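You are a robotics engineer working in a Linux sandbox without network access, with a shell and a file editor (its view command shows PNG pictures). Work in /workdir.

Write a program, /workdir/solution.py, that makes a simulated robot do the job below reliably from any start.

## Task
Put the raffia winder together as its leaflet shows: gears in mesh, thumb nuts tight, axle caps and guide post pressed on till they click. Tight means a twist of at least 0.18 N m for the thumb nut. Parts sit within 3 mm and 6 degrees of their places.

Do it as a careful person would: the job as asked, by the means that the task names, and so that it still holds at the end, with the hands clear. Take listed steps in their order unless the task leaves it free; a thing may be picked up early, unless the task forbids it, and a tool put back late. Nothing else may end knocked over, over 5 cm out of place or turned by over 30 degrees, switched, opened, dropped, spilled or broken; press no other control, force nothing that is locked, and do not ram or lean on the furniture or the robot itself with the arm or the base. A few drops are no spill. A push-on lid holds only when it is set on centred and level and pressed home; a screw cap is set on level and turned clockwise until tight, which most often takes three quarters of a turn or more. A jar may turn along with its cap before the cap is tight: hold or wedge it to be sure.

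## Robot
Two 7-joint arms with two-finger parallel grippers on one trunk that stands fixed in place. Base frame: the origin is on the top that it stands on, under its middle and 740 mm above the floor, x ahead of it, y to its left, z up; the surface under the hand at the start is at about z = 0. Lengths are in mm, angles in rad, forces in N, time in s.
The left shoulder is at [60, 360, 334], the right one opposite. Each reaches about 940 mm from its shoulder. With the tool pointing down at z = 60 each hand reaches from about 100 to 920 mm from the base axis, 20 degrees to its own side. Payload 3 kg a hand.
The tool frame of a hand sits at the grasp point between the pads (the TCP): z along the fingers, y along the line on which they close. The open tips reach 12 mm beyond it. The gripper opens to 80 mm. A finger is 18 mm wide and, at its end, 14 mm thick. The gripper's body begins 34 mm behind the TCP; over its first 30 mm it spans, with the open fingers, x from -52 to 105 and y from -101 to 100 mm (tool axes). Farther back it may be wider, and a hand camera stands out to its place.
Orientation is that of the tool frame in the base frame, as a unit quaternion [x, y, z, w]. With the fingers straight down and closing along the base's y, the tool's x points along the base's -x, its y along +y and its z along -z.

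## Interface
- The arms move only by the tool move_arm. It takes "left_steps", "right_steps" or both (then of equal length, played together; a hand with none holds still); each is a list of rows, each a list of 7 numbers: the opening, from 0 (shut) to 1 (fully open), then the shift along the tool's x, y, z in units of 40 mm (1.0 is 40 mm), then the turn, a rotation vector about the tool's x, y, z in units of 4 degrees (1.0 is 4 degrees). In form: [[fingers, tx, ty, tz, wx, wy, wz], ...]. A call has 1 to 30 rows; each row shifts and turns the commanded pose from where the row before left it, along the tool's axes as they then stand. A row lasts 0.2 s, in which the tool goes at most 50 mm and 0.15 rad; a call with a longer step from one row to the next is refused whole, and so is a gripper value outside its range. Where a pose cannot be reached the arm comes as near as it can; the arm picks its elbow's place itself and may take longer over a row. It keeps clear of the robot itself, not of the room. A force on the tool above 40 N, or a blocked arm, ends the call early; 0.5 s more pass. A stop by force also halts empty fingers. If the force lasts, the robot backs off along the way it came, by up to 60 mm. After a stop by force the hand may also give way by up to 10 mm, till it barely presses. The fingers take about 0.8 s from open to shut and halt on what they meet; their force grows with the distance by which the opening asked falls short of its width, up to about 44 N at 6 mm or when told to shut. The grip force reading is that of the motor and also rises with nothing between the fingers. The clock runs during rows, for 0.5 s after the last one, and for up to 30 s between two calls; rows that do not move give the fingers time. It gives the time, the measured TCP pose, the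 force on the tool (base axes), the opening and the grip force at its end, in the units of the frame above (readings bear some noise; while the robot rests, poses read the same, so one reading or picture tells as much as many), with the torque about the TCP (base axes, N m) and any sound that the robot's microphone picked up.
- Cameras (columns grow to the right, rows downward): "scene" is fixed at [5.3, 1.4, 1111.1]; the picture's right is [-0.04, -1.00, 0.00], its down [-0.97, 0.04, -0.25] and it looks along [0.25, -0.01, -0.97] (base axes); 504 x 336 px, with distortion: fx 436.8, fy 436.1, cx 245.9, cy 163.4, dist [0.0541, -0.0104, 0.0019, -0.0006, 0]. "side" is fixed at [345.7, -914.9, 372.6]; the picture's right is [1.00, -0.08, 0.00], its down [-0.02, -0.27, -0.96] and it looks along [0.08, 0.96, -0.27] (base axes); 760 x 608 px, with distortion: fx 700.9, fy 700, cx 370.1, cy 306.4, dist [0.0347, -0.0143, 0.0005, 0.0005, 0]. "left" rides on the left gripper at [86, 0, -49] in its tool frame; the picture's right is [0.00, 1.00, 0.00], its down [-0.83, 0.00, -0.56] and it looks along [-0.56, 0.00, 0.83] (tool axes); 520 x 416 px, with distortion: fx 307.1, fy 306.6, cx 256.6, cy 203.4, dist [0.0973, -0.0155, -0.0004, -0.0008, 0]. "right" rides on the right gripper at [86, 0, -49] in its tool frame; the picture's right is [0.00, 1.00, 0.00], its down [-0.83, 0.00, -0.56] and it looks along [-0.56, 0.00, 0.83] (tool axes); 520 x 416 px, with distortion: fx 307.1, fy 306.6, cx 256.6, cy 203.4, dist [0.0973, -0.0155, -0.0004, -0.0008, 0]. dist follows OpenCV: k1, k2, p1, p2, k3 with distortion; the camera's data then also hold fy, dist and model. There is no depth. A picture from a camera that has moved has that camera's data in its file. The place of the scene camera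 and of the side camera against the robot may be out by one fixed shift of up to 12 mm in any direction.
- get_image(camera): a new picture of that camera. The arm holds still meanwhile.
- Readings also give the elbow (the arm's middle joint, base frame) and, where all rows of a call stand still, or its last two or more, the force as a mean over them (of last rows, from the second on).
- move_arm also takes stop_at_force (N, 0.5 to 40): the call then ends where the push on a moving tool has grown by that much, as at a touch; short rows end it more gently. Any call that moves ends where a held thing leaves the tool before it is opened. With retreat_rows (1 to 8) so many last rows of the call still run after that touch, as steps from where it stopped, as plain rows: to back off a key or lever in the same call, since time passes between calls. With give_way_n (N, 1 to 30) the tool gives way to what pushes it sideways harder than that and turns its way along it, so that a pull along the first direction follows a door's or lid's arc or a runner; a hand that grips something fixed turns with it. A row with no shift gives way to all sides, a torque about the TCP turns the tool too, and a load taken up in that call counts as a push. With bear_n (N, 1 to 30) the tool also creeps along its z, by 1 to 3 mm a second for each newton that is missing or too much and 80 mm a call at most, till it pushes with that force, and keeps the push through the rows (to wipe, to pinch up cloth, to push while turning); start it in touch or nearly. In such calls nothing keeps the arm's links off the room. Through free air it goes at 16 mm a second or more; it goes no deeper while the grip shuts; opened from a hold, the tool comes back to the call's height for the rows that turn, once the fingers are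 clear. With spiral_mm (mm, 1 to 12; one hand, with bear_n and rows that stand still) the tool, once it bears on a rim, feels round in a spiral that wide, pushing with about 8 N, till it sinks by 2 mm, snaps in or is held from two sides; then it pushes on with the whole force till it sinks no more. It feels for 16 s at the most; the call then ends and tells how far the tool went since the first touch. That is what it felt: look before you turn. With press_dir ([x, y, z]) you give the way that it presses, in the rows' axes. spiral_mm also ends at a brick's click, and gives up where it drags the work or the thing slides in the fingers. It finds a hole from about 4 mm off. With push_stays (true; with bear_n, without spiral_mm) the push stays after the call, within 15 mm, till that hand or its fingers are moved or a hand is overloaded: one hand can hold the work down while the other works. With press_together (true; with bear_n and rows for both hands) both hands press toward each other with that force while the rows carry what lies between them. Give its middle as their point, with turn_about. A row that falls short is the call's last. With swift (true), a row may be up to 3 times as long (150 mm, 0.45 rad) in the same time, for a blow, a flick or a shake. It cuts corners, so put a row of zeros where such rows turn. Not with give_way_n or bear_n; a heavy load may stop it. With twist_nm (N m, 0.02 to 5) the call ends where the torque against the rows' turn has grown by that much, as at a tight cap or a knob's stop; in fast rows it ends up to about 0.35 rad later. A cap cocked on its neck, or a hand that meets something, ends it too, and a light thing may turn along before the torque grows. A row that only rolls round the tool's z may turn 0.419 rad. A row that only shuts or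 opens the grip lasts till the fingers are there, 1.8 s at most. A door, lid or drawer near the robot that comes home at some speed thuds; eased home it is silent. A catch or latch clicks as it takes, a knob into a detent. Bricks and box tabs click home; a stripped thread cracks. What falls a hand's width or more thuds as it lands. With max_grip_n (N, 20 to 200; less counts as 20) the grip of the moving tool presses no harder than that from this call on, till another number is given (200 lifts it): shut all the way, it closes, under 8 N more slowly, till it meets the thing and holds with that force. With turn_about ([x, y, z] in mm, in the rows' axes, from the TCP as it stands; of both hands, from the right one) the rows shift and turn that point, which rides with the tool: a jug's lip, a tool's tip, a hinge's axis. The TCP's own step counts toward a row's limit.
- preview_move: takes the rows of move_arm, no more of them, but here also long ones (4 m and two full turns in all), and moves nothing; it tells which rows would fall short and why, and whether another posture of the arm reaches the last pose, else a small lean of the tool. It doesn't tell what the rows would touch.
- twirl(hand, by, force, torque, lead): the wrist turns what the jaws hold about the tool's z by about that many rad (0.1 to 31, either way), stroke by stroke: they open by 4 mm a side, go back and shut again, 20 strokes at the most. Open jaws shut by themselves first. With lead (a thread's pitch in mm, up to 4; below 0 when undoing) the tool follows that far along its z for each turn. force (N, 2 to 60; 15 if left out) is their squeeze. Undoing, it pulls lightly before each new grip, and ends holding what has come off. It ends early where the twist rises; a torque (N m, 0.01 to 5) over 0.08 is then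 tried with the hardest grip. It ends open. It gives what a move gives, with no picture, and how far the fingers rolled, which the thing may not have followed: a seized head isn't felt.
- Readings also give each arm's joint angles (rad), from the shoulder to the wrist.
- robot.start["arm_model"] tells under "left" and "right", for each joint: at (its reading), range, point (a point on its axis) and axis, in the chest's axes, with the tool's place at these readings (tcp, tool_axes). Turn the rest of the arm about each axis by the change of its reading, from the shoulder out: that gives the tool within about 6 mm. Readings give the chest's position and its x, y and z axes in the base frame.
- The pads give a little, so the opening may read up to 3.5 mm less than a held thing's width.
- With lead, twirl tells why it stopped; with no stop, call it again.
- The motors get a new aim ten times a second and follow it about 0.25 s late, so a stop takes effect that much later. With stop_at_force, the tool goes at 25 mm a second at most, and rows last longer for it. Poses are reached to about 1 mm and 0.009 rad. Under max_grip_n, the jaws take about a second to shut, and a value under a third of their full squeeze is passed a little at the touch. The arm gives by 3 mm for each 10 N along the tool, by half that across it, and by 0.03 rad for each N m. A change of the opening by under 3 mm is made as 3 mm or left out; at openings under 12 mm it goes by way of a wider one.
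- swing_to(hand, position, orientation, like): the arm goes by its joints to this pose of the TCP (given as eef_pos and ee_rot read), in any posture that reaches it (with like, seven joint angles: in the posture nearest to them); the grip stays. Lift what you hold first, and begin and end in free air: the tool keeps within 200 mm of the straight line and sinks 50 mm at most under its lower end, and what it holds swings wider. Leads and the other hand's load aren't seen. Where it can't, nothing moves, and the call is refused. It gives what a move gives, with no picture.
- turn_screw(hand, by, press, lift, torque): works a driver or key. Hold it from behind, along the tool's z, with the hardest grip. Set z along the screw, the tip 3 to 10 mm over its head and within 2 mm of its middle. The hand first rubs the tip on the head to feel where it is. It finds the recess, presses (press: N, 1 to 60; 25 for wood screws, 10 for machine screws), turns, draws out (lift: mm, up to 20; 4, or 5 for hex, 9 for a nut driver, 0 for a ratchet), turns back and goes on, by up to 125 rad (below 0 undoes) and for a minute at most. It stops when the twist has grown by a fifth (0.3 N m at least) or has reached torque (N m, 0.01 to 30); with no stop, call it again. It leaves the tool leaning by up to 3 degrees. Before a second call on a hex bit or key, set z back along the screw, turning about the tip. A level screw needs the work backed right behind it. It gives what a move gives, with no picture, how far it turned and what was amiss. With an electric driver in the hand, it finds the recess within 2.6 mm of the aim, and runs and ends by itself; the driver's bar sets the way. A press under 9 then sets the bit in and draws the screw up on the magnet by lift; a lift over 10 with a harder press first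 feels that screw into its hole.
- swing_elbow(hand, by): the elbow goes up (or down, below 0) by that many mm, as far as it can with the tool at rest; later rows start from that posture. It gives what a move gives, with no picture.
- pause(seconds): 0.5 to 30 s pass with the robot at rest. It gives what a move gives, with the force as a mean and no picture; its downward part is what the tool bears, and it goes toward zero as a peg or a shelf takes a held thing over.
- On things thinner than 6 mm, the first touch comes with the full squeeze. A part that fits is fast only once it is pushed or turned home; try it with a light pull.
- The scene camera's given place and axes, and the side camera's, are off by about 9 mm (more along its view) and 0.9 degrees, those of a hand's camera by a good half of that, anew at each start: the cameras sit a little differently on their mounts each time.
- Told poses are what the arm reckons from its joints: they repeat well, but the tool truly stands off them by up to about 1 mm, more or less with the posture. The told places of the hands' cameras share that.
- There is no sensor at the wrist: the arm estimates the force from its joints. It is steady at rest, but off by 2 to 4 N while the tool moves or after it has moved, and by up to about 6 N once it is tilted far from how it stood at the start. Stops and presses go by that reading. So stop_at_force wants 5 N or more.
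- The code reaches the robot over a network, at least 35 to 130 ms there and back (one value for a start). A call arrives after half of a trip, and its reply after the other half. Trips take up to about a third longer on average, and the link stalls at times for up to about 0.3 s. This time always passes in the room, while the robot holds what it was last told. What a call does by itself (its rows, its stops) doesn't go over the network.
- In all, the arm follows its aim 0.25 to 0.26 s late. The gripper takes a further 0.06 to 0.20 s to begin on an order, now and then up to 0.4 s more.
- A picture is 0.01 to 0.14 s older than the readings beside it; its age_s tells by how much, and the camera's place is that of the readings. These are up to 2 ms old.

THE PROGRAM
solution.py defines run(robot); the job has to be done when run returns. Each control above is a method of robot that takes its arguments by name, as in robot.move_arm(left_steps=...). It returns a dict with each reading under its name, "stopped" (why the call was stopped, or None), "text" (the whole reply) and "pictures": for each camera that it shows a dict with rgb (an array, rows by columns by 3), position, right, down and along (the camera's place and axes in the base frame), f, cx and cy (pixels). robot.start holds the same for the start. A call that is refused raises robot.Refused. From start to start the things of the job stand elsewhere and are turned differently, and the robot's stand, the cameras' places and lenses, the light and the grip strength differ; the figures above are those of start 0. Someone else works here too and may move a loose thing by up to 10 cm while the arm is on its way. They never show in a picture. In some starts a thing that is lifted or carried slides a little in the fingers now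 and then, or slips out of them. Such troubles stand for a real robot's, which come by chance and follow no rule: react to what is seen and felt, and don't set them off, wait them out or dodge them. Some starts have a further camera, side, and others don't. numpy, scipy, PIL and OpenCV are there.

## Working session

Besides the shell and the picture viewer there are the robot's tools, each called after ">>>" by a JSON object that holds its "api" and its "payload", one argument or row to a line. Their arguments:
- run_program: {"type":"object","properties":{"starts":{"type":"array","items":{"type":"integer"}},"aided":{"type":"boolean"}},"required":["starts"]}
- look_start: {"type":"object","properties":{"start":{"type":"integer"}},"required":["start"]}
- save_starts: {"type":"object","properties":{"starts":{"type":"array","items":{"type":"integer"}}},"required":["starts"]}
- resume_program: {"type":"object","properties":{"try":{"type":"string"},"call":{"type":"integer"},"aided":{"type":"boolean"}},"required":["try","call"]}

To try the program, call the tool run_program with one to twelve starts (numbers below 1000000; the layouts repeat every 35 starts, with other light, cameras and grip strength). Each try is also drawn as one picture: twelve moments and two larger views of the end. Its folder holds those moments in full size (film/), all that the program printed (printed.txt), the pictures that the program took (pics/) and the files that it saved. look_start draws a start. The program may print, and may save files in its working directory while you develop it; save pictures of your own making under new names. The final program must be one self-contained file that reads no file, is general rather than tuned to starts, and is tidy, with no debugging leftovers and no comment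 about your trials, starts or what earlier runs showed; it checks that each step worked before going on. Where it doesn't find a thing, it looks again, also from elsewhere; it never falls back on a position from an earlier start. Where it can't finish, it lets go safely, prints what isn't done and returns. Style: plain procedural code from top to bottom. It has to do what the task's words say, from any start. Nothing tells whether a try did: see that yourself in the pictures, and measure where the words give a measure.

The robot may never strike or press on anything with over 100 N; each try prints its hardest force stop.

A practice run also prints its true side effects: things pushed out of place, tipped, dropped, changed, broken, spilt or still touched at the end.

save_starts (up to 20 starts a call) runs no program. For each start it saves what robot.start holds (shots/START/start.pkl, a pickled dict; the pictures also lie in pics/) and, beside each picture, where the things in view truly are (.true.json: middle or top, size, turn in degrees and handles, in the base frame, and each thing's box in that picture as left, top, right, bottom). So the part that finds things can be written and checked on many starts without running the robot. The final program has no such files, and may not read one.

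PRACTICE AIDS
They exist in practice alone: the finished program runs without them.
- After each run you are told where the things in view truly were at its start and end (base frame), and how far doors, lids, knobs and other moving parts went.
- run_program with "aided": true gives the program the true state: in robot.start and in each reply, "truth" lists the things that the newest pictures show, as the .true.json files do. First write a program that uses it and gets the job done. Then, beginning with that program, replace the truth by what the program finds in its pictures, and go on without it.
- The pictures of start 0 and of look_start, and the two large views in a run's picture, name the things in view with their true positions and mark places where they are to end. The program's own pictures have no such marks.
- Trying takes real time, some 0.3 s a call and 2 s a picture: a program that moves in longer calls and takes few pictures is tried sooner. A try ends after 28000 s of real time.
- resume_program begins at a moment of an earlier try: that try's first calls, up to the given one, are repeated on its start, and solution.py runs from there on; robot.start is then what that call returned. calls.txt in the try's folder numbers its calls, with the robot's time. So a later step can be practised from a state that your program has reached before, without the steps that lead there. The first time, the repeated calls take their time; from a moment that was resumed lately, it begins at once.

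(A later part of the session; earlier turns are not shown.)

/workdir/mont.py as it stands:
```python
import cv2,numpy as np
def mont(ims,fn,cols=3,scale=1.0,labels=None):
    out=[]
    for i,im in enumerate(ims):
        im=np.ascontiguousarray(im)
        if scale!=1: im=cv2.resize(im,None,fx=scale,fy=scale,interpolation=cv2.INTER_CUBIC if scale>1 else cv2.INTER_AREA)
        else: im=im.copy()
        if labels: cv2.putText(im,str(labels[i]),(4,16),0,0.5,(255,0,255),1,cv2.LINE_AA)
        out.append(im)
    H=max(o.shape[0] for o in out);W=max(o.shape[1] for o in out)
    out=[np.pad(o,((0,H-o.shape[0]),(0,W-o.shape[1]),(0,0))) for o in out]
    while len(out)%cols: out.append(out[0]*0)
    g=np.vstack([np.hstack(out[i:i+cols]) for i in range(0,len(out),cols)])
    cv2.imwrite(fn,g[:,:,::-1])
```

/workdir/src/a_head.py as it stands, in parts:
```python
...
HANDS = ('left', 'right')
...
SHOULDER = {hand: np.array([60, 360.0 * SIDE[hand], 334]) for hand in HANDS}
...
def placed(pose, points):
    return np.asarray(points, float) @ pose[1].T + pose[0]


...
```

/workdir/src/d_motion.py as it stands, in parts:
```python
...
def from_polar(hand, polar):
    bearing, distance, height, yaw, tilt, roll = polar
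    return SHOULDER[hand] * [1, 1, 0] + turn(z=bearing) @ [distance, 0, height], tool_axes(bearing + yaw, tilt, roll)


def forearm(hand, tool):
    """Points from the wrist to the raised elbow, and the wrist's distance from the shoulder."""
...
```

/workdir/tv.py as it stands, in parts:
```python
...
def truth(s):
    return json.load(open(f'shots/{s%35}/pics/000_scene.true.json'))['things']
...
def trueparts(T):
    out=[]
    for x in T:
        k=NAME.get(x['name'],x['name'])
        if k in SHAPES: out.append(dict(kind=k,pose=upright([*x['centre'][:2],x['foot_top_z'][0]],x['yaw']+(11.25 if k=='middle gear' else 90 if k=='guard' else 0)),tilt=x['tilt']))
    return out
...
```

```bash
cd /workdir; cat src/g_steps.py; cat dev.py mk.py ed.py
```

```text
# ------------------------------------------------------------------------------ fitting the parts

def job_for(place, height, yaws=range(0, 360, 15), along=None, **more):
    """Where a part is to sit: on the pin at this place of the base, its underside at this height."""
    seats = [compose(state['kit']['right'], upright([0, place if along is None else along, height], yaw)) for yaw in yaws]
    top = PINS[place][1] if place in PINS else 18
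    return {'seats': seats, 'tip': top, 'entry': top, 'lowest': top - PALM_ROOM, 'tilts': (0, 12, 25), **more}


def bring_over(hand, job):
    """Takes the held part to just above its pin and measures part and base there; gives the seat."""
    load = state['load'][hand]
    for _, seat in seat_options(hand, load['kind'], load['grip'], job, cloud_of(all_things()), {})[:5]:
        seat = compose(state['kit'][hand], compose(inverse(state['kit']['right']), seat))
        lift = UP * (job['tip'] + 14 - seat[0][2])
        if travel(hand, compose(shifted(seat, lift), inverse(load['grip']))):
            view = look(hand)
            match = check_grip(hand, view)
            others = state['fitted'] + state['loose'] + [dict(kind=load['kind'], pose=compose(view['tool'], load['grip']))]
            kit, base_match = fit_pose([view], 'base', state['kit'][hand], np.array([0.5, 0.5, 0.2, 0, 0, 0.1]), others)
            return compose(kit, compose(inverse(state['kit'][hand]), seat))
    raise Trouble(f'the {load["kind"]} cannot be taken to its place')


def underside(hand):
    return placed(tool_pose(hand), state['load'][hand]['grip'][0])[2]


def lower(hand, seat, job):
    """Feels the held part down its pin: it steps aside on the tip or on a shoulder, and turns on teeth or a square."""
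    grip, entry = state['load'][hand]['grip'], job['entry']
    ways = [turn(z=angle) @ unit(np.cross(UP, tool_pose(hand)[1][:, 1])) for angle in (0, 180, 90, 270, 45, 225, 135, 315)]
    on_tip = [(size * way, 0) for size in (1.6, 3.2) for way in ways]
    on_pin = [(0, twist) for twist in job.get('twists', ())] + [(0.6 * way, 0) for way in ways]
    aim, start, threaded_at = seat, entry + 4, seat[0]
    while True:
        above = compose(shifted(aim, UP * (start - aim[0][2])), inverse(grip))
        goal = tool_at(shifted(aim, -1.5 * UP), grip, job['lowest'])
        move(hand, [shifted(tool_pose(hand), UP * (above[0][2] - tool_pose(hand)[0][2])), above], step=12, rest=1)
        if start > entry:
            settle(hand, above)
        move(hand, [goal], step=3, stop_at_force=job.get('push', 16))
        if tool_pose(hand)[0][2] < goal[0][2] + 4.5:
            return
        tries = on_tip if underside(hand) > entry - 5 else on_pin
        if not tries:
            move(hand, [compose(shifted(aim, UP * (job['tip'] + 14 - aim[0][2])), inverse(grip))], step=10)
            raise Trouble(f'the {state["load"][hand]["kind"]} does not go down its pin')
        step, twist = tries.pop(0)
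        threaded_at = seat[0] + step if tries is on_tip else threaded_at
        aim, start = (threaded_at + step * (tries is on_pin), turn(z=twist) @ seat[1]), underside(hand) + 3


def confirm(hand, part, seat):
    """Looks whether a part sits on its seat, and lists it as fitted if so."""
    kind, view = part['kind'], look(hand)
    pose, _ = search_pose([view], kind, upright(seat[0], yaw_of(part['pose'][1])), mesh([0], [0], range(-3, 16)),
                          yaw_trials(kind) if 'teeth' in SHAPES[kind] else [0], all_things())
    pose, match = fit_pose([view], kind, pose, np.array([0.4, 0.4, 2, 0, 0, 4 * ('period' in SHAPES[kind])]), all_things())
    state['fitted'].append(dict(kind=kind, pose=pose))
    return True


def fit(kind, job):
    hand = fetch(kind, job)
    seat = bring_over(hand, job)
    lower(hand, seat, job)
    if 'finish' in job:
        job['finish'](hand, seat)
    part = let_go(hand, max(job['tip'], seat[0][2] + height_of(kind)))
    confirm(hand, part, seat)


def yaw_on_base(kind):
    part = next(part for part in state['fitted'] if part['kind'] == kind)
    return yaw_of(state['kit']['right'][1].T @ part['pose'][1])


def meshing_yaws(kind, neighbour):
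    """The yaws at which a gear's gaps take the teeth of the gear before it."""
    own, other = (360 / SHAPES[gear]['teeth'] for gear in (kind, neighbour))
    phase = (yaw_on_base(neighbour) + 90) / other
    return 90 + (0.5 - phase + np.arange(SHAPES[kind]['teeth'])) * own


def job_of(kind, place):
    if kind == 'bush':
        return job_for(place, 18)
    if kind == 'small gear':
        return job_for(place, 28)
    if kind == 'middle gear':
        return job_for(place, 28, meshing_yaws(kind, 'small gear'), twists=(2.5, -2.5, 5, -5, 7.5, -7.5, 10, -10))
    if kind == 'large gear':
        yaws = [yaw for yaw in meshing_yaws(kind, 'middle gear') if abs(wrap(yaw, 90)) <= 9]
        return job_for(place, 28, yaws, twists=(2, -2, 4, -4, 6, -6, 8, -8))
    if kind == 'pillar':
        return job_for(place, 18)
    if kind == 'guard':
        return job_for(place, 47, [0], along=-53, entry=68, lowest=66)
    if kind == 'nut':
        return job_for(place, 60, tilts=(0,), swing=(-30, 30))
    if kind == 'reel':
        return job_for(place, 53)
    if kind == 'wheel':
        return job_for(place, 53, [-90 + wrap(yaw_on_base('large gear'), 90)], twists=(2, -2, 4, -4, 6, -6))
    if kind == 'core':
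        return job_for(place, 57.6)
    if kind == 'flange':
        return job_for(place, 106)
    if kind == 'cap':
        return job_for(place, PINS[place][1] - 12, tilts=(0,))
    if kind == 'spool':
        return job_for(place, 18)
    return job_for(place, 2, tilts=(0,))


STEPS = [('bush', TALL_AXLE), ('bush', SHORT_AXLE), ('bush', MEDIUM_AXLE), ('small gear', TALL_AXLE),
         ('middle gear', SHORT_AXLE), ('large gear', MEDIUM_AXLE), ('pillar', NEAR_STUD), ('pillar', FAR_STUD),
         ('guard', TALL_AXLE), ('nut', NEAR_STUD), ('nut', FAR_STUD), ('reel', TALL_AXLE), ('wheel', MEDIUM_AXLE),
         ('core', TALL_AXLE), ('flange', TALL_AXLE), ('cap', TALL_AXLE), ('cap', MEDIUM_AXLE), ('spool', WOODEN_PIN),
         ('post', POST_HOLE)]


def begin(robot):
    state.clear()
    state.update({'robot': robot, 'reading': robot.start, 'fitted': [], 'last seen': {}, 'no good': [], 'mount': {},
                  'fix': dict.fromkeys(HANDS, np.zeros(6)), 'opening': dict.fromkeys(HANDS, 80),
                  'load': dict.fromkeys(HANDS), 'parked': dict.fromkeys(HANDS, False)})
    for hand in HANDS:
        state['mount'][hand] = compose(inverse(tool_pose(hand)), make_view(robot.start['pictures'][hand])['told'])


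def run(robot):
    begin(robot)
    survey()
    for kind, place in STEPS:
        fit(kind, job_of(kind, place))


# DEV ONLY
import pickle, base64, traceback, time
np.set_printoptions(suppress=True, precision=1, linewidth=200)
DEV = dict(n=0, log=[], tag='', cpu=0)
NAME={'brass bush':'bush','hand wheel':'wheel','card core':'core','top flange':'flange','small raffia spool':'spool','thumb nut':'nut','gear guard':'guard'}
def say(*a): print(f'[{DEV["n"]}]', *a)
def _wrap(name, after=None, before=None):
    f = globals().get(name)
    if f is None: return
    def g(*a, **k):
        pre = before(*a, **k) if before else None
        r = f(*a, **k)
        if after: after(r, pre, *a, **k)
        return r
    globals()[name] = g
def _truth(kind, near):
    T = DEV.get('truth') or []
    T = T['things'] if isinstance(T, dict) else T
    L = [x for x in T if NAME.get(x['name'], x['name']) == kind]
    if not L: return None
    x = min(L, key=lambda x: np.linalg.norm(np.array(x['centre']) - near))
    return x
def _err(kind, pose):
    x = _truth(kind, pose[0])
    if x is None: return ''
    c = placed(pose, [0, 0, height_of(kind) / 2])
    s = f'err {c - np.array(x["centre"])} tilt {x["tilt"]}'
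    if 'period' in SHAPES[kind]:
        s += f' yawerr {wrap(yaw_of(pose[1]) - x["yaw"] - (11.25 if kind == "middle gear" else 90 if kind == "guard" else 0), 360 / SHAPES[kind].get("teeth", 2 if kind=="guard" else 4)):.1f}'
    return s
def _call(r, pre, control, **k):
    DEV['n'] += 1
    if control == 'get_image':
        DEV['truth'] = r.get('truth')
        DEV['log'].append(dict(name=f'{DEV["n"]} {DEV["tag"]}', hand=k['camera'], pic=r['pictures'][k['camera']], truth=r.get('truth'),
                               r={a: b for a, b in state['reading'].items() if a != 'pictures'},
                               state=pickle.dumps({a: b for a, b in state.items() if a not in ('robot', 'reading')})))
    elif control == 'preview_move':
        if 'every row' not in r['text']: say('PREVIEW', r['text'][:160].replace('\n', ' '))
    else:
        extra = [l for l in r['text'].split('\n') if not l.startswith(('left_', 'right_', 't:', 'chest', 'left joints', 'right joints', 'stop', 'truth'))]
        h = k.get('hand') or ('left' if 'left_steps' in k else 'right')
        if r['stopped'] or extra or DEV.get('verbose'):
            say(' ', control[:5], h[0], tool_pose(h)[0], 'F', np.array(r[h + '_force']), 'Mz', r[h + '_moment'][2], 'w', r[h + '_grip_width'], '|', (r['stopped'] or '')[11:95], '|', ' '.join(extra)[:300])
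        if abs(r[h + '_joint angles'][2]) > 0.9 and abs(DEV.get('q3' + h, 0)) <= 0.9: say('ELBOW', h, np.array(r[h + '_joint angles']), r[h + '_elbow'])
        DEV['q3' + h] = r[h + '_joint angles'][2]
def _d(h, t):
    c = to_polar(h, t); return f'{h[0]}{c[1]:.0f} y{c[3]:.0f} t{c[4]:.0f} ro{c[5]:.0f}'
_wrap('call', _call)
_wrap('pick_up', lambda r, pre, part, hand, tool: say('pick', part['kind'], part['pose'][0], _d(hand, tool), 'score', round(part['score'], 2), r, 'w', grip_width(hand), _err(part['kind'], part['pose'])))
def _cg(r, pre, hand, view):
    load = state['load'][hand]
    if not load: return
    say('grip', np.round(r, 2), 'moved', load['grip'][0] - pre[0], turn_vector(load['grip'][1] @ pre[1].T), _err(load['kind'], compose(view['tool'], load['grip'])))
_wrap('check_grip', _cg, lambda hand, view: state['load'][hand]['grip'])
_wrap('bring_over', lambda r, pre, hand, job: say('over', _d(hand, tool_pose(hand)), 'seat', r[0], 'shift', (r[0] - job['seats'][0][0])))
_wrap('lower', lambda r, pre, hand, seat, job: say('lowered to', round(underside(hand), 1), 'off', (placed(tool_pose(hand), state['load'][hand]['grip'][0]) - seat[0])[:2]))
def _conf(r, pre, hand, part, seat, *a):
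    if state['fitted'] and state['fitted'][-1]['kind'] == part['kind']:
        p = state['fitted'][-1]
        say('confirm', r, p['pose'][0] - seat[0], 'yaw', round(yaw_of(p['pose'][1]), 1), round(yaw_of(part['pose'][1]), 1), 'score', round(p.get('score', 0), 2), _err(p['kind'], p['pose']))
    else: say('confirm', r)
_wrap('confirm', _conf)
_wrap('set_down', lambda r, pre, hand, job: say('set down', state['loose'][-1]['pose'][0]))
_wrap('search_for', None, lambda kinds: say('search', [k for k in kinds if missing(k) > 0], [(p['kind'], round(p['score'], 2)) for p in state['loose'] if p['score'] < SURE]))
_wrap('calibrate_hand', lambda r, pre, hand, kit: say('calib', hand, r[0], r[1][0], round(yaw_of(r[1][1]), 2), len(r[2])))
_wrap('survey', lambda r, pre: say('survey', 'leaflet', [local(state['kit']['right'], f['pose'][0]) for f in state['fixed'] if f['kind'] == 'leaflet'], ' '.join(f'{p["kind"]}:{p["score"]:.2f}' for p in state['loose'])))
def _save(i):
    pickle.dump(dict({a: b for a, b in state.items() if a not in ('robot', 'reading')}, n=DEV['n'], i=i), open(f'state_{i}.pkl', 'wb'))
def _fit_before(kind, *a):
    i = len(state['fitted']); _save(i); DEV['tag'] = kind
    say('=====', i, kind, 't', state['reading']['t'])
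    if i >= UNTIL: raise KeyboardInterrupt
_wrap('fit', None, _fit_before)
_run = run
def run(robot):
    global survey, STEPS
    if RESUME:
        saved = pickle.loads(base64.b64decode(RESUME))
        DEV['n'] = saved.pop('n'); STEPS = STEPS[saved.pop('i'):]
        survey = lambda: state.update(saved)
        def _begin(robot): state.update(robot=robot, reading=robot.start)
        globals()['begin'] = _begin
    try:
        _run(robot)
    except KeyboardInterrupt:
        pass
    except Exception:
        print(traceback.format_exc()[-1500:])
    finally:
        say('end t', state['reading']['t'], 'cpu', round(time.process_time()))
        pickle.dump(DEV['log'], open('log.pkl', 'wb'))
# python mk.py [until] [run_dir step] ; extra.py is appended when present and EXTRA=1
import sys,os,base64,pickle
src=''.join(open('src/'+f).read() for f in sorted(os.listdir('src')) if f.endswith('.py'))
if sys.argv[1:2]==['final']: open('solution.py','w').write(src); sys.exit()
until=int(sys.argv[1]) if len(sys.argv)>1 else 99
res=''
if len(sys.argv)>3:
    b=open(f'runs/{sys.argv[2]}/state_{sys.argv[3]}.pkl','rb').read();res=base64.b64encode(b).decode();print('resume at call',pickle.loads(b)['n'])
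extra=open('extra.py').read() if os.environ.get('EXTRA') else ''
open('solution.py','w').write(src+extra+open('dev.py').read()+f'\nUNTIL={until}\nRESUME={res!r}\n'+("DEV['verbose']=1\n" if os.environ.get('V') else ''))
def sub(f,old,new):
    s=open('/workdir/src/'+f).read(); assert old in s,(f,old); open('/workdir/src/'+f,'w').write(s.replace(old,new))
def between(f,a,b,new):
    s=open('/workdir/src/'+f).read(); i=s.index(a); j=s.index(b,i) if b else len(s); open('/workdir/src/'+f,'w').write(s[:i]+new+s[j:])
```

```bash
cd /workdir; cat src/b_vision.py src/c_detect.py; cat tv.py sim.py
```

```text
# --------------------------------------------------------------------------------------- pictures

def make_view(picture, tool=None, opening=80):
    """A picture with its camera's data, its edges, and the hand that took it."""
    rgb = picture['rgb'].astype(np.float32)
    tones = cv2.GaussianBlur(16 * np.sqrt(rgb + 8), (0, 0), 0.7)
    logs = np.log(cv2.GaussianBlur(rgb, (0, 0), 1.0) + 6)
    tints = np.dstack([logs[..., 0] - logs[..., 1], logs[..., 2] - logs[..., 1], logs.mean(2)])
    tints -= np.median(tints[(np.hypot(tints[..., 0], tints[..., 1]) < 0.35) & (tints[..., 2] > 4)], 0)
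    axes = Rotation.from_matrix(np.array([picture['right'], picture['down'], picture['along']]).T).as_matrix()
    told = np.array(picture['position'], float), axes
    lens = picture['f'], picture.get('fy', picture['f']), picture['cx'], picture['cy'], *picture['dist']
    return dict(tones=tones, grain=cv2.GaussianBlur(grain(tones), (0, 0), 1.0), tints=tints, told=told, camera=told,
                lens=lens, tool=tool, opening=opening)


def grain(tones):
    """The direction of the edges at each pixel, as a doubled angle whose length tells how distinct it is."""
    across, down = (cv2.Sobel(tones, cv2.CV_32F, *order, scale=1 / 8) for order in ((1, 0), (0, 1)))
    a, b, c = (across * across).mean(2), (down * down).mean(2), (across * down).mean(2)
    return np.dstack([a - b, 2 * c]) / (a + b + 4)[..., None]


def corrected(view, fix):
    """The view with its camera shifted and turned on its mount."""
    return dict(view, camera=compose(view['told'], (fix[:3], turn(*fix[3:6]))))


def project(view, points):
    seen = local(view['camera'], points)
    f, fy, cx, cy, k1, k2, p1, p2, k3 = view['lens']
    depth = np.maximum(seen[..., 2], 1e-3)
    x, y = np.clip(seen[..., 0] / depth, -1.3, 1.3), np.clip(seen[..., 1] / depth, -1.3, 1.3)
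    r2 = x * x + y * y
    bulge = 1 + r2 * (k1 + r2 * (k2 + r2 * k3))
    return np.stack([f * (x * bulge + 2 * p1 * x * y + p2 * (r2 + 2 * x * x)) + cx,
                     fy * (y * bulge + p1 * (r2 + 2 * y * y) + 2 * p2 * x * y) + cy], -1)


def sample(image, pixels, mode=cv2.INTER_LINEAR):
    """The image's values at a table of pixels."""
    values = cv2.remap(image, pixels.astype(np.float32), None, mode, borderMode=cv2.BORDER_REPLICATE)
    return values.reshape(*pixels.shape[:2], -1)


def in_frame(view, pixels, margin=3):
    size = np.array(view['tones'].shape[1::-1])
    return ((pixels > margin) & (pixels < size - 1 - margin)).all(-1)


def in_sight(view, points, others=(), margin=1):
    """Which points lie in the picture, hidden neither by the fingers nor by the other things."""
    eye = view['camera'][0]
    shown = in_frame(view, project(view, points))
    if view['tool']:
        for mirror in ([1, 1, 1], [1, -1, 1]):
            pad = [0, view['opening'] / 2, 0]
            seen, origin = (local(view['tool'], p) * mirror - pad for p in (points, eye))
            for x0, x1, y0, y1, front in FINGER_BOXES:
                shown &= ~behind_box(seen, origin, np.array([x0, y0, -40]) - margin, np.array([x1, y1, front]) + margin)
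    for other in others:
        seen, origin = local(other['pose'], points), local(other['pose'], eye)
        if other['kind'] == 'leaflet':
            slab = upright([0, 0, 0])[0], turn(y=np.degrees(np.arcsin(LEAFLET_SLOPE[0])))
            shown &= ~behind_box(local(slab, seen), local(slab, origin), [-5, -215, 0], [30, 215, 310])
        else:
            shown &= ~behind_shape(other['kind'], seen, origin, margin)
    return shown


def edges_in(view, kind, pose, others=()):
    """The edges of a thing that the view should show, in its own frame, and their share of all its edges."""
    points, directions = outline(kind, local(pose, view['camera'][0]))
    shown = in_sight(view, placed(pose, points), others)
    return points[shown], directions[shown], shown.mean()


def edge_match(view, points, directions):
    """For rows of points: how well the picture's edges run along the given directions, up to 1."""
    pixels = project(view, points)
    along = unit(project(view, points + 0.2 * directions) - pixels)
    found = sample(view['grain'], pixels)
    match = found[..., 0] * (along[..., 1] ** 2 - along[..., 0] ** 2) - 2 * found[..., 1] * along.prod(-1)
    return (match * in_frame(view, pixels)).mean(-1)


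def edge_gaps(image, view, points, directions, reach):
    """For each point: its pixel, the normal there, how far along it the picture's edge lies, and a weight."""
    pixels = project(view, points)
    along = unit(project(view, points + 0.2 * directions) - pixels)
    normals = along[:, ::-1] * [1, -1]
    steps = np.arange(-reach - 1, reach + 1.01, 0.5)
    cuts = pixels[:, None] + steps[:, None] * normals[:, None]
    profile = sum(sample(image, cuts + k * along[:, None], cv2.INTER_CUBIC) for k in (-1, 0, 1)) / 3
    slope = np.sqrt(((profile[:, 2:] - profile[:, :-2]) ** 2).mean(2))
    steps, before, middle, after = steps[2:-2], slope[:, :-2], slope[:, 1:-1], slope[:, 2:]
    peaks = (middle >= after) & (middle > before)
    best = np.argmax(peaks * np.sqrt(middle) * np.exp(-(steps / reach) ** 2), 1)
    a, b, c = (values[np.arange(len(points)), best] for values in (before, middle, after))
    gaps = steps[best] + 0.25 * np.clip((a - c) / np.minimum(a - 2 * b + c, -1e-6), -1, 1)
    return pixels, normals, gaps, 4 * peaks.any(1) * b * b / (b * b + 16) / (1 + (gaps / (0.35 * reach)) ** 2)


def nudged(pose, change, frame=np.eye(3)):
    """The pose shifted and turned in place, along and about the axes of the frame."""
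    return pose[0] + frame @ change[:3], turn(*(frame @ change[3:])) @ pose[1]


def search_pose(views, kind, pose, shifts, yaws=(0,), others=()):
    """The best of the shifted and turned poses, with its match."""
    best = pose, -1
    for yaw in yaws:
        trial = pose[0], pose[1] @ turn(z=yaw)
        total, weight = np.zeros(len(shifts)), 1e-9
        for view in views:
            points, directions, share = edges_in(view, kind, trial, others)
            if len(points) >= 8:
                total += share * edge_match(view, placed(trial, points) + shifts[:, None], directions @ trial[1].T)
                weight += share
        if total.max() / weight > best[1]:
            best = shifted(trial, shifts[total.argmax()]), total.max() / weight
    return best


def fit_pose(views, kind, pose, freedom, others=(), frame=np.eye(3), reaches=(3, 2.5, 2, 2)):
    """Draws a thing's outline onto the edges in the views; freedom tells how far it may shift and turn."""
    change, stiffness = np.zeros(6), 1 / np.maximum(freedom, 1e-3) ** 2
    for reach in reaches:
        normal, pull = np.diag(stiffness), -stiffness * change
        trial = nudged(pose, change, frame)
        for view in views:
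            points, directions, _ = edges_in(view, kind, trial, others)
            if len(points) < 8:
                continue
            pixels, normals, gaps, weights = edge_gaps(view['tones'], view, placed(trial, points),
                                                       directions @ trial[1].T, reach)
            slopes = np.stack([((project(view, placed(nudged(trial, step, frame), points)) - pixels) * normals).sum(1)
                               for step in 0.01 * np.eye(6)], 1) / 0.01
            normal += slopes.T @ (slopes * weights[:, None])
            pull += slopes.T @ (weights * gaps)
        change += np.linalg.solve(normal, pull)
    return search_pose(views, kind, nudged(pose, change, frame), np.zeros((1, 3)), others=others)


def flatten(view, image, xs, ys, z):
    """The image as it lies on a level plane, rows along x and columns along y, and where it is known."""
    pixels = project(view, mesh(xs, ys, [z]).reshape(len(xs), len(ys), 3))
    return sample(image, pixels), in_frame(view, pixels)


# ------------------------------------------------------------- the base, the cameras, the leaflet

def woodiness(view):
    warmth = view['tints'][..., 0] - view['tints'][..., 1]
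    return np.clip((warmth - np.percentile(warmth, 25) - 0.3) / 0.3, 0, 1).astype(np.float32)


def find_base(views, middle, reach, yaws, cell=4):
    """The pose and match of the wooden bar of the base's size that stands out best."""
    steps = np.arange(-reach - 220, reach + 221, cell)
    xs, ys = middle[0] + steps, middle[1] + steps
    flats = [flatten(view, woodiness(view), xs, ys, 12) for view in views]
    wood = sum(flat[..., 0] * known for flat, known in flats) / np.maximum(sum(known for _, known in flats), 1)
    offsets = mesh(*[np.arange(-220, 221, cell)] * 2, [0])
    best = None, -1
    for yaw in yaws:
        beyond = (np.abs(offsets @ turn(z=yaw))[:, :2] - [43, 186]).max(1)
        bar, border = np.clip(0.5 - beyond / cell, 0, 1), np.clip(0.5 - (np.abs(beyond - 12) - 12) / cell, 0, 1)
        pattern = (bar / bar.sum() - border / border.sum()).reshape(int(len(offsets) ** 0.5), -1)
        match = cv2.matchTemplate(wood.astype(np.float32), pattern.astype(np.float32), cv2.TM_CCORR)
        if match.max() > best[1]:
            row, column = np.unravel_index(match.argmax(), match.shape)
            best = upright([xs[row] + 220, ys[column] + 220, 0], yaw), match.max()
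    return best


def calibrate(views, kit):
    """How a hand's camera sits on its mount and where that hand finds the kit, with the outline's match."""
    spread = np.array([6, 6, 9, 0.6, 0.6, 0.6, 8, 8, 2])
    values = np.zeros(9)

    def model(view, guess):
        return corrected(view, guess), nudged(kit, np.array([guess[6], guess[7], 0, 0, 0, guess[8]]))

    for reach in (30, 20, 12, 6, 5, 4, 3, 3, 2, 2):
        normal, pull = np.diag(1 / spread ** 2), -values / spread ** 2
        for view in views:
            seen, pose = model(view, values)
            eye = local(pose, seen['camera'][0])
            if reach > 5:
                points, directions = join(rectangle(18, 42, 185))
                points[(np.cross(directions, UP) * (eye - points)).sum(1) > 0, 2] = 0
                image = 90 * woodiness(view)
            else:
                guard = outline('guard', eye - GUARD_REST)
                points, directions = join([outline('base', eye), (guard[0] + GUARD_REST, guard[1])])
                image = view['tones']
            pixels, normals, gaps, weights = edge_gaps(image, seen, placed(pose, points), directions @ pose[1].T, reach)
            weights *= in_sight(seen, placed(pose, points), margin=3)
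            moved = [model(view, values + step) for step in 0.01 * np.eye(9)]
            slopes = np.stack([((project(v, placed(p, points)) - pixels) * normals).sum(1) for v, p in moved], 1) / 0.01
            own, own_pull = slopes.T @ (slopes * weights[:, None]), slopes.T @ (weights * gaps)
            # Each view's told pose has a small error of its own, which is eliminated here.
            share = own[:, :6] @ np.linalg.inv(own[:6, :6] + np.diag(1 / np.repeat([0.3, 0.04], 3) ** 2))
            normal += own - share @ own[:6]
            pull += own_pull - share @ own_pull[:6]
        values += np.linalg.solve(normal, pull)
    pose = model(views[0], values)[1]
    match = search_pose([corrected(view, values) for view in views], 'base', pose, np.zeros((1, 3)))[1]
    return values[:6], pose, match


def find_leaflet(views, kit):
    """The pose of the leaflet behind the base, by its edges and the lines between its pictures."""
    pose = compose(kit, upright([170, 0, 0]))
    blurred = [dict(view, grain=cv2.GaussianBlur(view['grain'], (0, 0), 1.5)) for view in views]
    pose, _ = search_pose(blurred, 'leaflet', pose, mesh(range(-36, 40, 3), range(-75, 76, 3), [0]) @ kit[1].T,
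                          np.arange(-6, 6.1, 1))
    return search_pose(views, 'leaflet', pose, mesh(range(-3, 4), range(-3, 4), [0]), np.arange(-1, 1.1, 0.25))[0]


# -------------------------------------------------------------------------------- the loose parts

def likeness(kind, tints):
    """How much each colour is that of the part, from 0 to 1."""
    saturation = np.hypot(tints[..., 0], tints[..., 1])
    if kind in GREYS:
        darkest, lightest = GREYS[kind]
        within = np.minimum(tints[..., 2] - darkest, lightest - tints[..., 2])
        return np.clip(3 - saturation / 0.12, 0, 1) * np.clip(0.5 + within / 0.2, 0, 1)
    hue, least = HUES[kind]
    off = np.abs(wrap(np.degrees(np.arctan2(tints[..., 1], tints[..., 0])) - hue))
    pale = np.clip(3.5 - saturation / 0.14, 0, 1) if kind == 'core' else 1
    return np.clip(2 * saturation / least - 1, 0, 1) * np.clip(2 - off / (12 + 1.2 / least), 0, 1) * pale


def colour_match(view, kind, pose, others):
    _, _, bottom, top, radius = solids(kind, -3.6)[0]
    points = np.vstack([ring(0, 0, top, radius - 1.8)[0], ring(0, 0, (bottom + top) / 2, radius)[0]])
    points = placed(pose, points[~behind_shape(kind, points, local(pose, view['camera'][0]))])
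    points = points[in_sight(view, points, others)]
    return likeness(kind, sample(view['tints'], project(view, points)[None])).mean() if len(points) else 0


def hints(view, kinds, levels=(0,), cell=1.25):
    """Places where the view shows a circle or a patch of colour that could be the top of a standing part."""
    eye, axes = view['camera']
    corners = mesh([-0.85, 0.85], [-0.68, 0.68], [1]) @ axes.T
    corners = eye + corners * eye[2] / np.maximum(-corners[:, 2:], 0.6)
    xs, ys = (np.arange(corners[:, i].min(), corners[:, i].max(), cell) for i in (0, 1))
    tones, known = flatten(view, view['tones'], xs, ys, 0)
    edges = grain(tones) * known[..., None]
    tints = flatten(view, view['tints'], xs, ys, 0)[0]
    found = []
    for kind, level in [(kind, level) for kind in kinds for level in levels]:
        _, _, _, top, radius = solids(kind, -2)[0]
        scale = eye[2] / (eye[2] - top - level)
        if not 1 < scale < 2.5:
            continue
        size = int((radius + 8) * scale / cell)
        dx, dy = np.mgrid[-size:size + 1, -size:size + 1] * cell / scale
        out, angle = np.hypot(dx, dy), np.arctan2(dx, dy)
        face = ((out < radius) & (out > 0.8 * radius - 3)).astype(np.float32)
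        colour = (likeness(kind, tints) * known).astype(np.float32)
        if 'teeth' in SHAPES[kind]:
            around = ((out > radius + 5) & (out < radius + 8)).astype(np.float32)
            response = cv2.filter2D(colour, -1, face / face.sum() - around / around.sum())
        else:
            radii = [radius] + [mark[3] for mark in SHAPES[kind].get('rings', []) if mark[2] == top]
            rims = sum(np.exp(-((out - r) * scale / cell) ** 2) for r in radii)
            response = sum(cv2.filter2D(edges[..., i], -1, rims / rims.sum() * wave(2 * angle))
                           for i, wave in enumerate((np.cos, np.sin)))
            response = response * np.minimum(0.3 + cv2.filter2D(colour, -1, face / face.sum()), 1)
        rows, columns = np.nonzero((response == cv2.dilate(response, np.ones((11, 11)))) & (response > 0.25))
        for i in np.argsort(-response[rows, columns])[:LOOSE[kind] + 5]:
            place = eye[:2] + (np.array([xs[rows[i]], ys[columns[i]]]) - eye[:2]) / scale
            found.append((kind, upright([*place, level])))
    return found


def yaw_trials(kind):
    if 'period' not in SHAPES[kind]:
        return [0]
    return np.arange(0, SHAPES[kind]['period'], 90 / SHAPES[kind].get('teeth', 12))


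def examine(view, kind, pose, others, reach=4):
    """A part's best pose near the given one, and how sure the view makes it, from 0 to about 0.8."""
    steps = np.linspace(-reach, reach, 7 if np.linalg.norm(view['camera'][0] - pose[0]) > 260 else 13)
    pose, _ = search_pose([view], kind, pose, mesh(steps, steps, [0]), yaw_trials(kind), others)
    pose, match = fit_pose([view], kind, pose, np.array([3, 3, 0.2, 0, 0, 5 * ('period' in SHAPES[kind])]), others)
    share = edges_in(view, kind, pose, others)[2]
    colour = colour_match(view, kind, pose, others)
    bonus = 0.1 + 1.2 / SHAPES[kind]['teeth'] if 'teeth' in SHAPES[kind] else 0
    return pose, (match + bonus) * min(1, 0.25 + 1.25 * colour) * min(1, share / 0.8)


def explained(thing, other):
    """Whether the other thing takes up this thing's room, hid its middle when it was seen, or was taken for it."""
    middle = placed(thing['pose'], [[0, 0, solids(thing['kind'])[0][3] - 1]])
    if other['kind'] in LOOSE and beside(other['kind'], other['pose'], middle)[0] < radius_of(thing['kind']) - 7 \
            and abs(other['pose'][0][2] - thing['pose'][0][2]) < 15:
        return True
    if other['kind'] == thing['kind']:
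        middle += 60 * unit(middle - thing['eye'])
    return other['kind'] != 'leaflet' and behind_shape(other['kind'], local(other['pose'], middle),
                                                       local(other['pose'], thing['eye']), 2)[0]


def merit(thing):
    """Ranks rival sightings: clear, large and near ones come first."""
    return thing['score'] + radius_of(thing['kind']) / 60 - np.linalg.norm(thing['eye'] - thing['pose'][0]) / 1500


def without_rivals(things):
    kept = []
    for thing in sorted(things, key=merit, reverse=True):
        if not any(explained(thing, other) for other in kept):
            kept.append(thing)
    return kept


def sightings(view, kinds, others, levels=(0,)):
    """The standing parts that a view may show, apart from the other things."""
    found = []
    for kind, pose in hints(view, kinds, levels):
        thing = dict(kind=kind, pose=pose, eye=view['camera'][0])
        if colour_match(view, kind, pose, others) > 0.25 and not any(explained(thing, other) for other in others):
            thing['pose'], thing['score'] = examine(view, kind, pose, others)
            found += [thing] * bool(thing['score'] > DOUBTFUL)
    return found


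def fixtures(kit, leaflet):
    """The things that stand still: the kit's base and holders, the leaflet, and the robot's feet."""
    things = [('base', kit), ('stand', compose(kit, upright(POST_STAND))), ('leaflet', leaflet),
              ('wall', compose(kit, upright(WALL))), ('mast', upright([0, 0, 0]))]
    things += [('rest', compose(kit, upright([GUARD_REST[0], y, 0]))) for y in (-75, 75)]
    things += [('pedestal', upright([*SHOULDER[hand][:2], 0], 0)) for hand in HANDS]
    return [dict(kind=kind, pose=pose) for kind, pose in things]

import os,pickle,json,time,sys
exec(''.join(open('src/'+f).read() for f in sorted(os.listdir('src')) if f.endswith('.py')))
from mont import mont
np.set_printoptions(suppress=True,precision=2,linewidth=200)
def truth(s):
    return json.load(open(f'shots/{s%35}/pics/000_scene.true.json'))['things']
def truekit(s):
    g=[x for x in truth(s) if x['name']=='gear guard'][0];R=turn(z=g['yaw']+90)
    return np.array([*g['centre'][:2],0])-R@[115,0,0],R
def toolpose(r,h): return np.array(r[h+'_eef_pos'],float),Rotation.from_quat(r[h+'_ee_rot']).as_matrix()
def lview(l):
    h=l['hand']
    v=make_view(l['pic']) if h=='scene' else make_view(l['pic'],toolpose(l['r'],h),l['r'][h+'_grip_width'])
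    v['rgb']=l['pic']['rgb'];v['name']=l['name'];v['hand']=h;return v
def draw(v,X,scale=1,col=(0,255,0),im=None):
    if im is None: im=cv2.resize(v['rgb'],None,fx=scale,fy=scale,interpolation=cv2.INTER_CUBIC)
    for u in project(v,X): cv2.circle(im,(int(round((u[0]+.5)*scale-.5)),int(round((u[1]+.5)*scale-.5))),int(scale>1.4),col,-1)
    return im
def drawthing(v,kind,pose,scale=1,im=None,col=(0,255,0)):
    return draw(v,placed(pose,edges_in(v,kind,pose)[0]),scale,col,im)
NAME={'brass bush':'bush','hand wheel':'wheel','card core':'core','top flange':'flange','small raffia spool':'spool','thumb nut':'nut','gear guard':'guard'}
def trueparts(T):
    out=[]
    for x in T:
        k=NAME.get(x['name'],x['name'])
        if k in SHAPES: out.append(dict(kind=k,pose=upright([*x['centre'][:2],x['foot_top_z'][0]],x['yaw']+(11.25 if k=='middle gear' else 90 if k=='guard' else 0)),tilt=x['tilt']))
    return out
def loadlog(run): return pickle.load(open(f'runs/{run}/log.pkl','rb'))
def sview(l,final=None):
    """view as the program saw it, with state restored"""
    state.clear(); state.update(pickle.loads(l['state'])); state['reading']=l['r']
    if final: state['fix']=final['fix']
    h=l['hand']; v=make_view(l['pic'],opening=l['r'][h+'_grip_width']); v['tool']=compose(v['told'],inverse(state['mount'][h]))
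    v=corrected(v,state['fix'][h]); v['rgb']=l['pic']['rgb']; v['name']=l['name']; v['hand']=h; return v
# offline planner check on the true layouts
from tv import *
def setup(s):
    k=truekit(s)
    state.clear()
    state.update({'fitted': [], 'last seen': {}, 'no good': [],'load': dict.fromkeys(HANDS), 'parked': dict.fromkeys(HANDS, False)})
    set_kit(k,compose(k,upright([float(os.environ.get('LX',170)),0,0])))
    P=[dict(p,score=1,eye=UP) for p in trueparts(truth(s)) if p['kind']!='guard']
    state['loose']+=P
def describe(h,t): 
    c=to_polar(h,t);return f'{h[0]}{c[1]:.0f} y{c[3]:.0f}'+(f' t{c[4]:.0f}' if abs(c[4])>1 else '')+(f' ro{c[5]:.0f}' if abs(c[5])>1 else '')
def simulate(s,verbose=False):
    setup(s);out=[];t0=time.time();cur={}
    for kind,place in STEPS:
        if not loose(kind):
            if 'gear' in kind: state['fitted'].append(dict(kind=kind,pose=job_for(place,28)['seats'][0]))
            continue
        job=job_of(kind,place);note=''
        try:
            for it in range(4):
                part,hand,tool,aside=next_move(kind,job)
                grip=grip_between(tool,part);forget(part);k=part['kind']
                j=aside or job
                c,seat=seat_options(hand,k,grip,j,cloud_of(all_things()),{})[0]
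                goal=compose(shifted(seat,UP*(30 if aside else job['tip']+14-seat[0][2])),inverse(grip))
                way=next(routes(hand,backed_off(tool),goal,SHAPES[k]['hold'][0],cloud_of(all_things()),dict(kind=k,grip=grip)),None)
                if not aside: break
                note+=f' via[{k} {describe(hand,tool)} > {describe(hand,goal)} d{np.linalg.norm(seat[0]-part["pose"][0]):.0f}{"" if way else " NOROUTE"}]'
                state['loose'].append(dict(part,pose=seat))
            else: raise Trouble('loop')
        except Trouble as e:
            part=loose(kind)[0]
            out.append(f'{kind} FAIL {e} {local(state["kit"]["left"],part["pose"][0])[:2].round()} {note}');forget(part);state['fitted'].append(dict(kind=kind,pose=job['seats'][0]));continue
        cost=pose_cost(hand,tool,opening_for(kind),cloud_of(all_things()))+c
        line_=f'{kind} {cost:.1f} {describe(hand,tool)} -> {describe(hand,tool_at(seat,grip,job["lowest"]))}'+(f' H {max(p[0][2] for p in way):.0f}' if way else ' NOROUTE')+note
        if verbose or cost>4.5 or not way: out.append(line_)
        elif note: out.append(kind+note)
        state['fitted'].append(dict(kind=kind,pose=seat))
    print(s,f'{time.time()-t0:.0f}s',('\n   ' if verbose else ' | ').join(out),flush=True)
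if __name__=='__main__':
    for s in sys.argv[2:]: simulate(int(s),sys.argv[1]=='v')
```

View /workdir/start0/pics/000_scene.png

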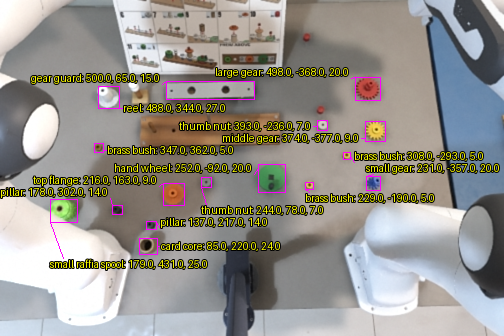

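```bash
cd /workdir; ls runs runs/016_start0 runs/016_start0/pics | head -80; ls v; cat runs/016_start0/printed.txt | tail -40
```

```text
runs:
003_start3
004_start0
005_start0
006_start0
007_start0
008_start18
008_start28
008_start4
009_start0
010_start0
011_start0
012_start0
013_start0
014_start0
015_start0
016_start0
017_start0
018_start0

runs/016_start0:
calls.txt
film
film.png
log.pkl
pics
printed.txt
solution.py
state_6.pkl
state_7.pkl

runs/016_start0/pics:
259_right.json
259_right.png
265_left.json
265_left.png
272_left.json
272_left.png
278_left.json
278_left.png
285_left.json
285_left.png
296_left.json
296_left.png
a.png
b.png
scenes0.png
scenes1.png
scenes2.png
[222] ===== 6 pillar t 371.8
[224] ELBOW right [-2.6  1.3  2.1  2.4 -1.   1.7  0.8] [-165.0, -565.0, 453.0]
[225]   swing r [ 289.5 -688.   329.3] F [ 1.1 -2.1 -1.8] Mz 0.06 w 28.7 |  | right hand out of reach, approached as far as the arm can: row 1
[231] pick pillar [136.8 217.3   0.1] l165 y2 t45 ro0 score 0.68 True w 16.8 err [-0.2  0.3  0. ] tilt 0
[234] grip 0.62 moved [ 2.   0.3 -2.1] [0. 0. 0.] err [0.6 2.1 3.1] tilt 0
[235]   move_ l [161.  -23.7  32.1] F [-0.7 -2.   1.3] Mz -0.02 w 16.8 | row 9 (left hand): the force on the tool changed by as much as was asked; the comman | 
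[237] set down [160.2 -20.1   0. ]
[243] pick pillar [160. -20.  -0.] l393 y-90 t0 ro0 score 1 True w 16.8 err [-0.   1.  -0.1] tilt 0
[246] grip 0.78 moved [-0.   0.1 -1.2] [0. 0. 0.] err [-0.1  0.9  0.4] tilt 0
[246] over l405 y-8 t-0 ro-0 seat [385.3 118.2  18. ] shift [ 0.3  1.7 -0. ]
[249]   move_ l [385.1 118.3  81.5] F [-0.4  0.9  1.9] Mz -0.01 w 16.8 | row 7 (left hand): the force on the tool changed by as much as was asked; the comman | 
[251]   move_ l [385.7 118.1  81.2] F [ 1.2 -0.2  0.9] Mz -0.14 w 16.8 | row 4 (left hand): the force on the tool changed by as much as was asked; the comman | 
[253] lowered to 18.8 off [ 0.1 -0.5]
[256] confirm True [ 0.3 -0.2  0.4] yaw 105.2 105.2 score 0 err [0.5 1.  0.4] tilt 0
[256] ===== 7 pillar t 437.7
Traceback (most recent call last):
  File "solution.py", line 1433, in run
    _run(robot)
    ~~~~^^^^^^^
  File "solution.py", line 1324, in run
    fit(kind, job_of(kind, place))
    ~~~^^^^^^^^^^^^^^^^^^^^^^^^^^^
  File "solution.py", line 1360, in g
    r = f(*a, **k)
  File "solution.py", line 1252, in fit
    hand = fetch(kind, job)
  File "solution.py", line 1179, in fetch
    part, hand, tool, aside = next_move(kind, job)
                              ~~~~~~~~~^^^^^^^^^^^
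  File "solution.py", line 1168, in next_move
    raise Trouble(f'the {kind} cannot be gripped')
<run_path>.Trouble: the pillar cannot be gripped

[256] end t 437.7 cpu 6
```

```bash
cd /workdir; export OMP_NUM_THREADS=1 OPENBLAS_NUM_THREADS=1; cat runs/018_start0/printed.txt | head -70; cat extra.py; cat > q.py <<'E'
from tv import *
for z,yaw,t,r in [(16,0,0,245),(16,0,12,205),(16,0,25,175),(16,0,35,155),(16,0,45,138),(16,0,52,125),(16,0,60,110),(50,0,0,260),(50,0,25,170),(50,0,45,120),(130,0,0,270),(130,0,25,180),(130,0,45,110),(16,60,25,195),(16,60,45,160),(16,90,0,245),(16,90,25,230),(16,90,45,205),(16,180,-25,175),(16,180,-15,220),(16,180,0,295),(16,180,12,245),(16,180,25,300)]:
    tool=from_polar('right',[0,r,z,yaw,t,0]);print(z,yaw,t,r,round(forearm('right',tool)[1]),placed(tool,[0,0,-100]).round()-SHOULDER['right'])
E
python q.py
```

```text
b0 z16 y0: t0 r245 (s192 h157 J) t12 r205 (s189 h162 J) t25 r175 (s205 h183 B) t35 r155 (s224 h202 B) t45 r135 (s245 h219 B) t52 r125 (s263 h234 B) t60 r110 (s282 h245 B)
b0 z50 y0: t0 r260 (s188 h172 J) t25 r170 (s187 h178 B) t45 r120 (s218 h204 B) t52 r110 (s236 h219 B)
b0 z130 y0: t0 r270 (s182 h182 B) t25 r180 (s189 h188 B) t45 r110 (s194 h194 B)
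b60 z16 y0: t0 r250 (s196 h162 J) t25 r175 (s205 h183 B) t45 r140 (s249 h224 B) t52 r125 (s263 h234 B)
b0 z16 y30: t25 r165 (s190 h164 B) t45 r135 (s236 h208 B) t52 r130 (s259 h228 B)
b0 z16 y-30: t25 r170 (s194 h169 B) t45 r140 (s240 h213 B)
b0 z16 y60: t25 r195 (s196 h168 B) t45 r160 (s229 h198 B)
b0 z16 y90: t0 r245 (s192 h157 J) t12 r245 (s196 h161 J) t25 r235 (s200 h166 J) t45 r205 (s217 h177 B)
b0 z16 y-90: t0 r245 (s192 h157 J) t25 r225 (s192 h157 J)
b0 z16 y180: t-25 r175 (s205 h183 J) t-15 r220 (s211 h189 J) t0 r295 (s235 h207 J) t12 r245 (s177 h116 B) t25 r300 (s214 h133 B)
[4] end t 8.4 cpu 1

def run(robot):
    begin(robot)
    kit=upright([385,65,0]);set_kit(kit,compose(kit,upright([170,0,0])))
    park('left');h='right'
    travel(h,from_polar(h,[0,420,200,0,0,0]))
    def ok(r,z,yaw,tilt,b):
        poses=[from_polar(h,[b,420,150,yaw/2,tilt/2,0]),from_polar(h,[b,420,150,yaw,tilt,0]),from_polar(h,[b,(420+r)/2+20,z+50,yaw,tilt,0]),backed_off(from_polar(h,[b,r,z,yaw,tilt,0])),from_polar(h,[b,r,z,yaw,tilt,0])]
        t=robot.preview_move(right_steps=rows_along(h,poses,1000))['text']
        return 'every row' in t,t
    for b,z,yaw,tilts in [(0,16,0,(0,12,25,35,45,52,60)),(0,50,0,(0,25,45,52)),(0,130,0,(0,25,45)),(60,16,0,(0,25,45,52)),(0,16,30,(25,45,52)),(0,16,-30,(25,45)),(0,16,60,(25,45)),(0,16,90,(0,12,25,45)),(0,16,-90,(0,25)),(0,16,180,(-25,-15,0,12,25))]:
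        out=f'b{b} z{z} y{yaw}:'
        for tilt in tilts:
            lo,hi,why=100,420,''
            for i in range(6):
                m=(lo+hi)/2;g,t=ok(m,z,yaw,tilt,b)
                if g: hi=m
                else: lo=m;why=t
            P,span=forearm(h,from_polar(h,[b,hi,z,yaw,tilt,0]))
            out+=f' t{tilt} r{hi:.0f} (s{span:.0f} h{np.linalg.norm((P[1]-SHOULDER[h])[:2]):.0f} {"B" if "body" in why else "J" if "joint" in why else why[:60]})'
        print(out)
16 0 0 245 192 [ 245.    0. -218.]
16 0 12 205 189 [ 226.    0. -220.]
16 0 25 175 205 [ 217.    0. -227.]
16 0 35 155 224 [ 212.    0. -236.]
16 0 45 138 248 [ 209.    0. -247.]
16 0 52 125 263 [ 204.    0. -256.]
16 0 60 110 282 [ 197.    0. -268.]
50 0 0 260 188 [ 260.    0. -184.]
50 0 25 170 187 [ 212.    0. -193.]
50 0 45 120 218 [ 191.    0. -213.]
130 0 0 270 182 [ 270.    0. -104.]
130 0 25 180 189 [ 222.    0. -113.]
130 0 45 110 194 [ 181.    0. -133.]
16 60 25 195 196 [ 216.   37. -227.]
16 60 45 160 229 [ 195.   61. -247.]
16 90 0 245 192 [ 245.    0. -218.]
16 90 25 230 196 [ 230.   42. -227.]
16 90 45 205 217 [ 205.   71. -247.]
16 180 -25 175 205 [ 217.    0. -227.]
16 180 -15 220 211 [ 246.    0. -221.]
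16 180 0 295 235 [ 295.    0. -218.]
16 180 12 245 177 [ 224.    0. -220.]
16 180 25 300 214 [ 258.    0. -227.]
```

```bash
cd /workdir; export OMP_NUM_THREADS=1 OPENBLAS_NUM_THREADS=1; cat > q.py <<'E'
from tv import *
L=[]
for s in range(35):
    for p in trueparts(truth(s)):
        r=min(np.linalg.norm((p['pose'][0]-SHOULDER[h])[:2]) for h in HANDS)
        if r<185: L.append((round(r),s,p['kind'],tuple(p['pose'][0][:2].round().tolist())))
for l in sorted(L): print(l)
E
python q.py
```

```text
(131, 0, 'pillar', (178.0, 302.0))
(131, 14, 'large gear', (82.0, -231.0))
(134, 10, 'large gear', (100.0, -232.0))
(134, 13, 'large gear', (182.0, -304.0))
(135, 23, 'wheel', (169.0, -440.0))
(136, 20, 'reel', (156.0, 264.0))
(139, 0, 'spool', (179.0, 431.0))
(141, 30, 'nut', (120.0, -232.0))
(142, 0, 'core', (85.0, 220.0))
(142, 15, 'wheel', (92.0, -498.0))
(142, 27, 'core', (97.0, 223.0))
(143, 2, 'bush', (160.0, 258.0))
(144, 31, 'large gear', (98.0, -221.0))
(145, 23, 'middle gear', (123.0, -229.0))
(146, 24, 'bush', (180.0, 276.0))
(147, 18, 'reel', (163.0, 255.0))
(148, 16, 'reel', (128.0, 228.0))
(149, 25, 'large gear', (185.0, -441.0))
(150, 1, 'small gear', (134.0, -229.0))
(152, 21, 'large gear', (103.0, -214.0))
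(153, 10, 'reel', (142.0, 231.0))
(155, 12, 'core', (176.0, 257.0))
(156, 26, 'spool', (174.0, 253.0))
(158, 23, 'spool', (218.0, 368.0))
(159, 22, 'pillar', (105.0, -208.0))
(159, 28, 'bush', (219.0, 350.0))
(161, 33, 'core', (217.0, 326.0))
(161, 33, 'nut', (220.0, -379.0))
(162, 0, 'pillar', (137.0, 217.0))
(162, 11, 'large gear', (156.0, -230.0))
(162, 17, 'pillar', (116.0, 208.0))
(163, 7, 'nut', (146.0, -222.0))
(165, 21, 'bush', (218.0, -313.0))
(165, 34, 'large gear', (225.0, -354.0))
(166, 3, 'pillar', (174.0, -239.0))
(166, 32, 'flange', (207.0, 282.0))
(168, 9, 'small gear', (165.0, -229.0))
(169, 3, 'bush', (214.0, -291.0))
(169, 22, 'bush', (229.0, -352.0))
(171, 0, 'small gear', (231.0, -357.0))
(171, 16, 'nut', (221.0, -301.0))
(173, 33, 'middle gear', (206.0, -268.0))
(174, 18, 'nut', (231.0, -326.0))
(175, 8, 'middle gear', (213.0, -275.0))
(176, 19, 'large gear', (177.0, -492.0))
(177, 24, 'reel', (236.0, 383.0))
(178, 4, 'large gear', (208.0, -262.0))
(179, 17, 'small gear', (238.0, -376.0))
(180, 25, 'nut', (182.0, -228.0))
(181, 8, 'reel', (241.0, 355.0))
(181, 32, 'nut', (216.0, -269.0))
(182, 15, 'small gear', (216.0, -267.0))
(185, 29, 'large gear', (143.0, -195.0))
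```

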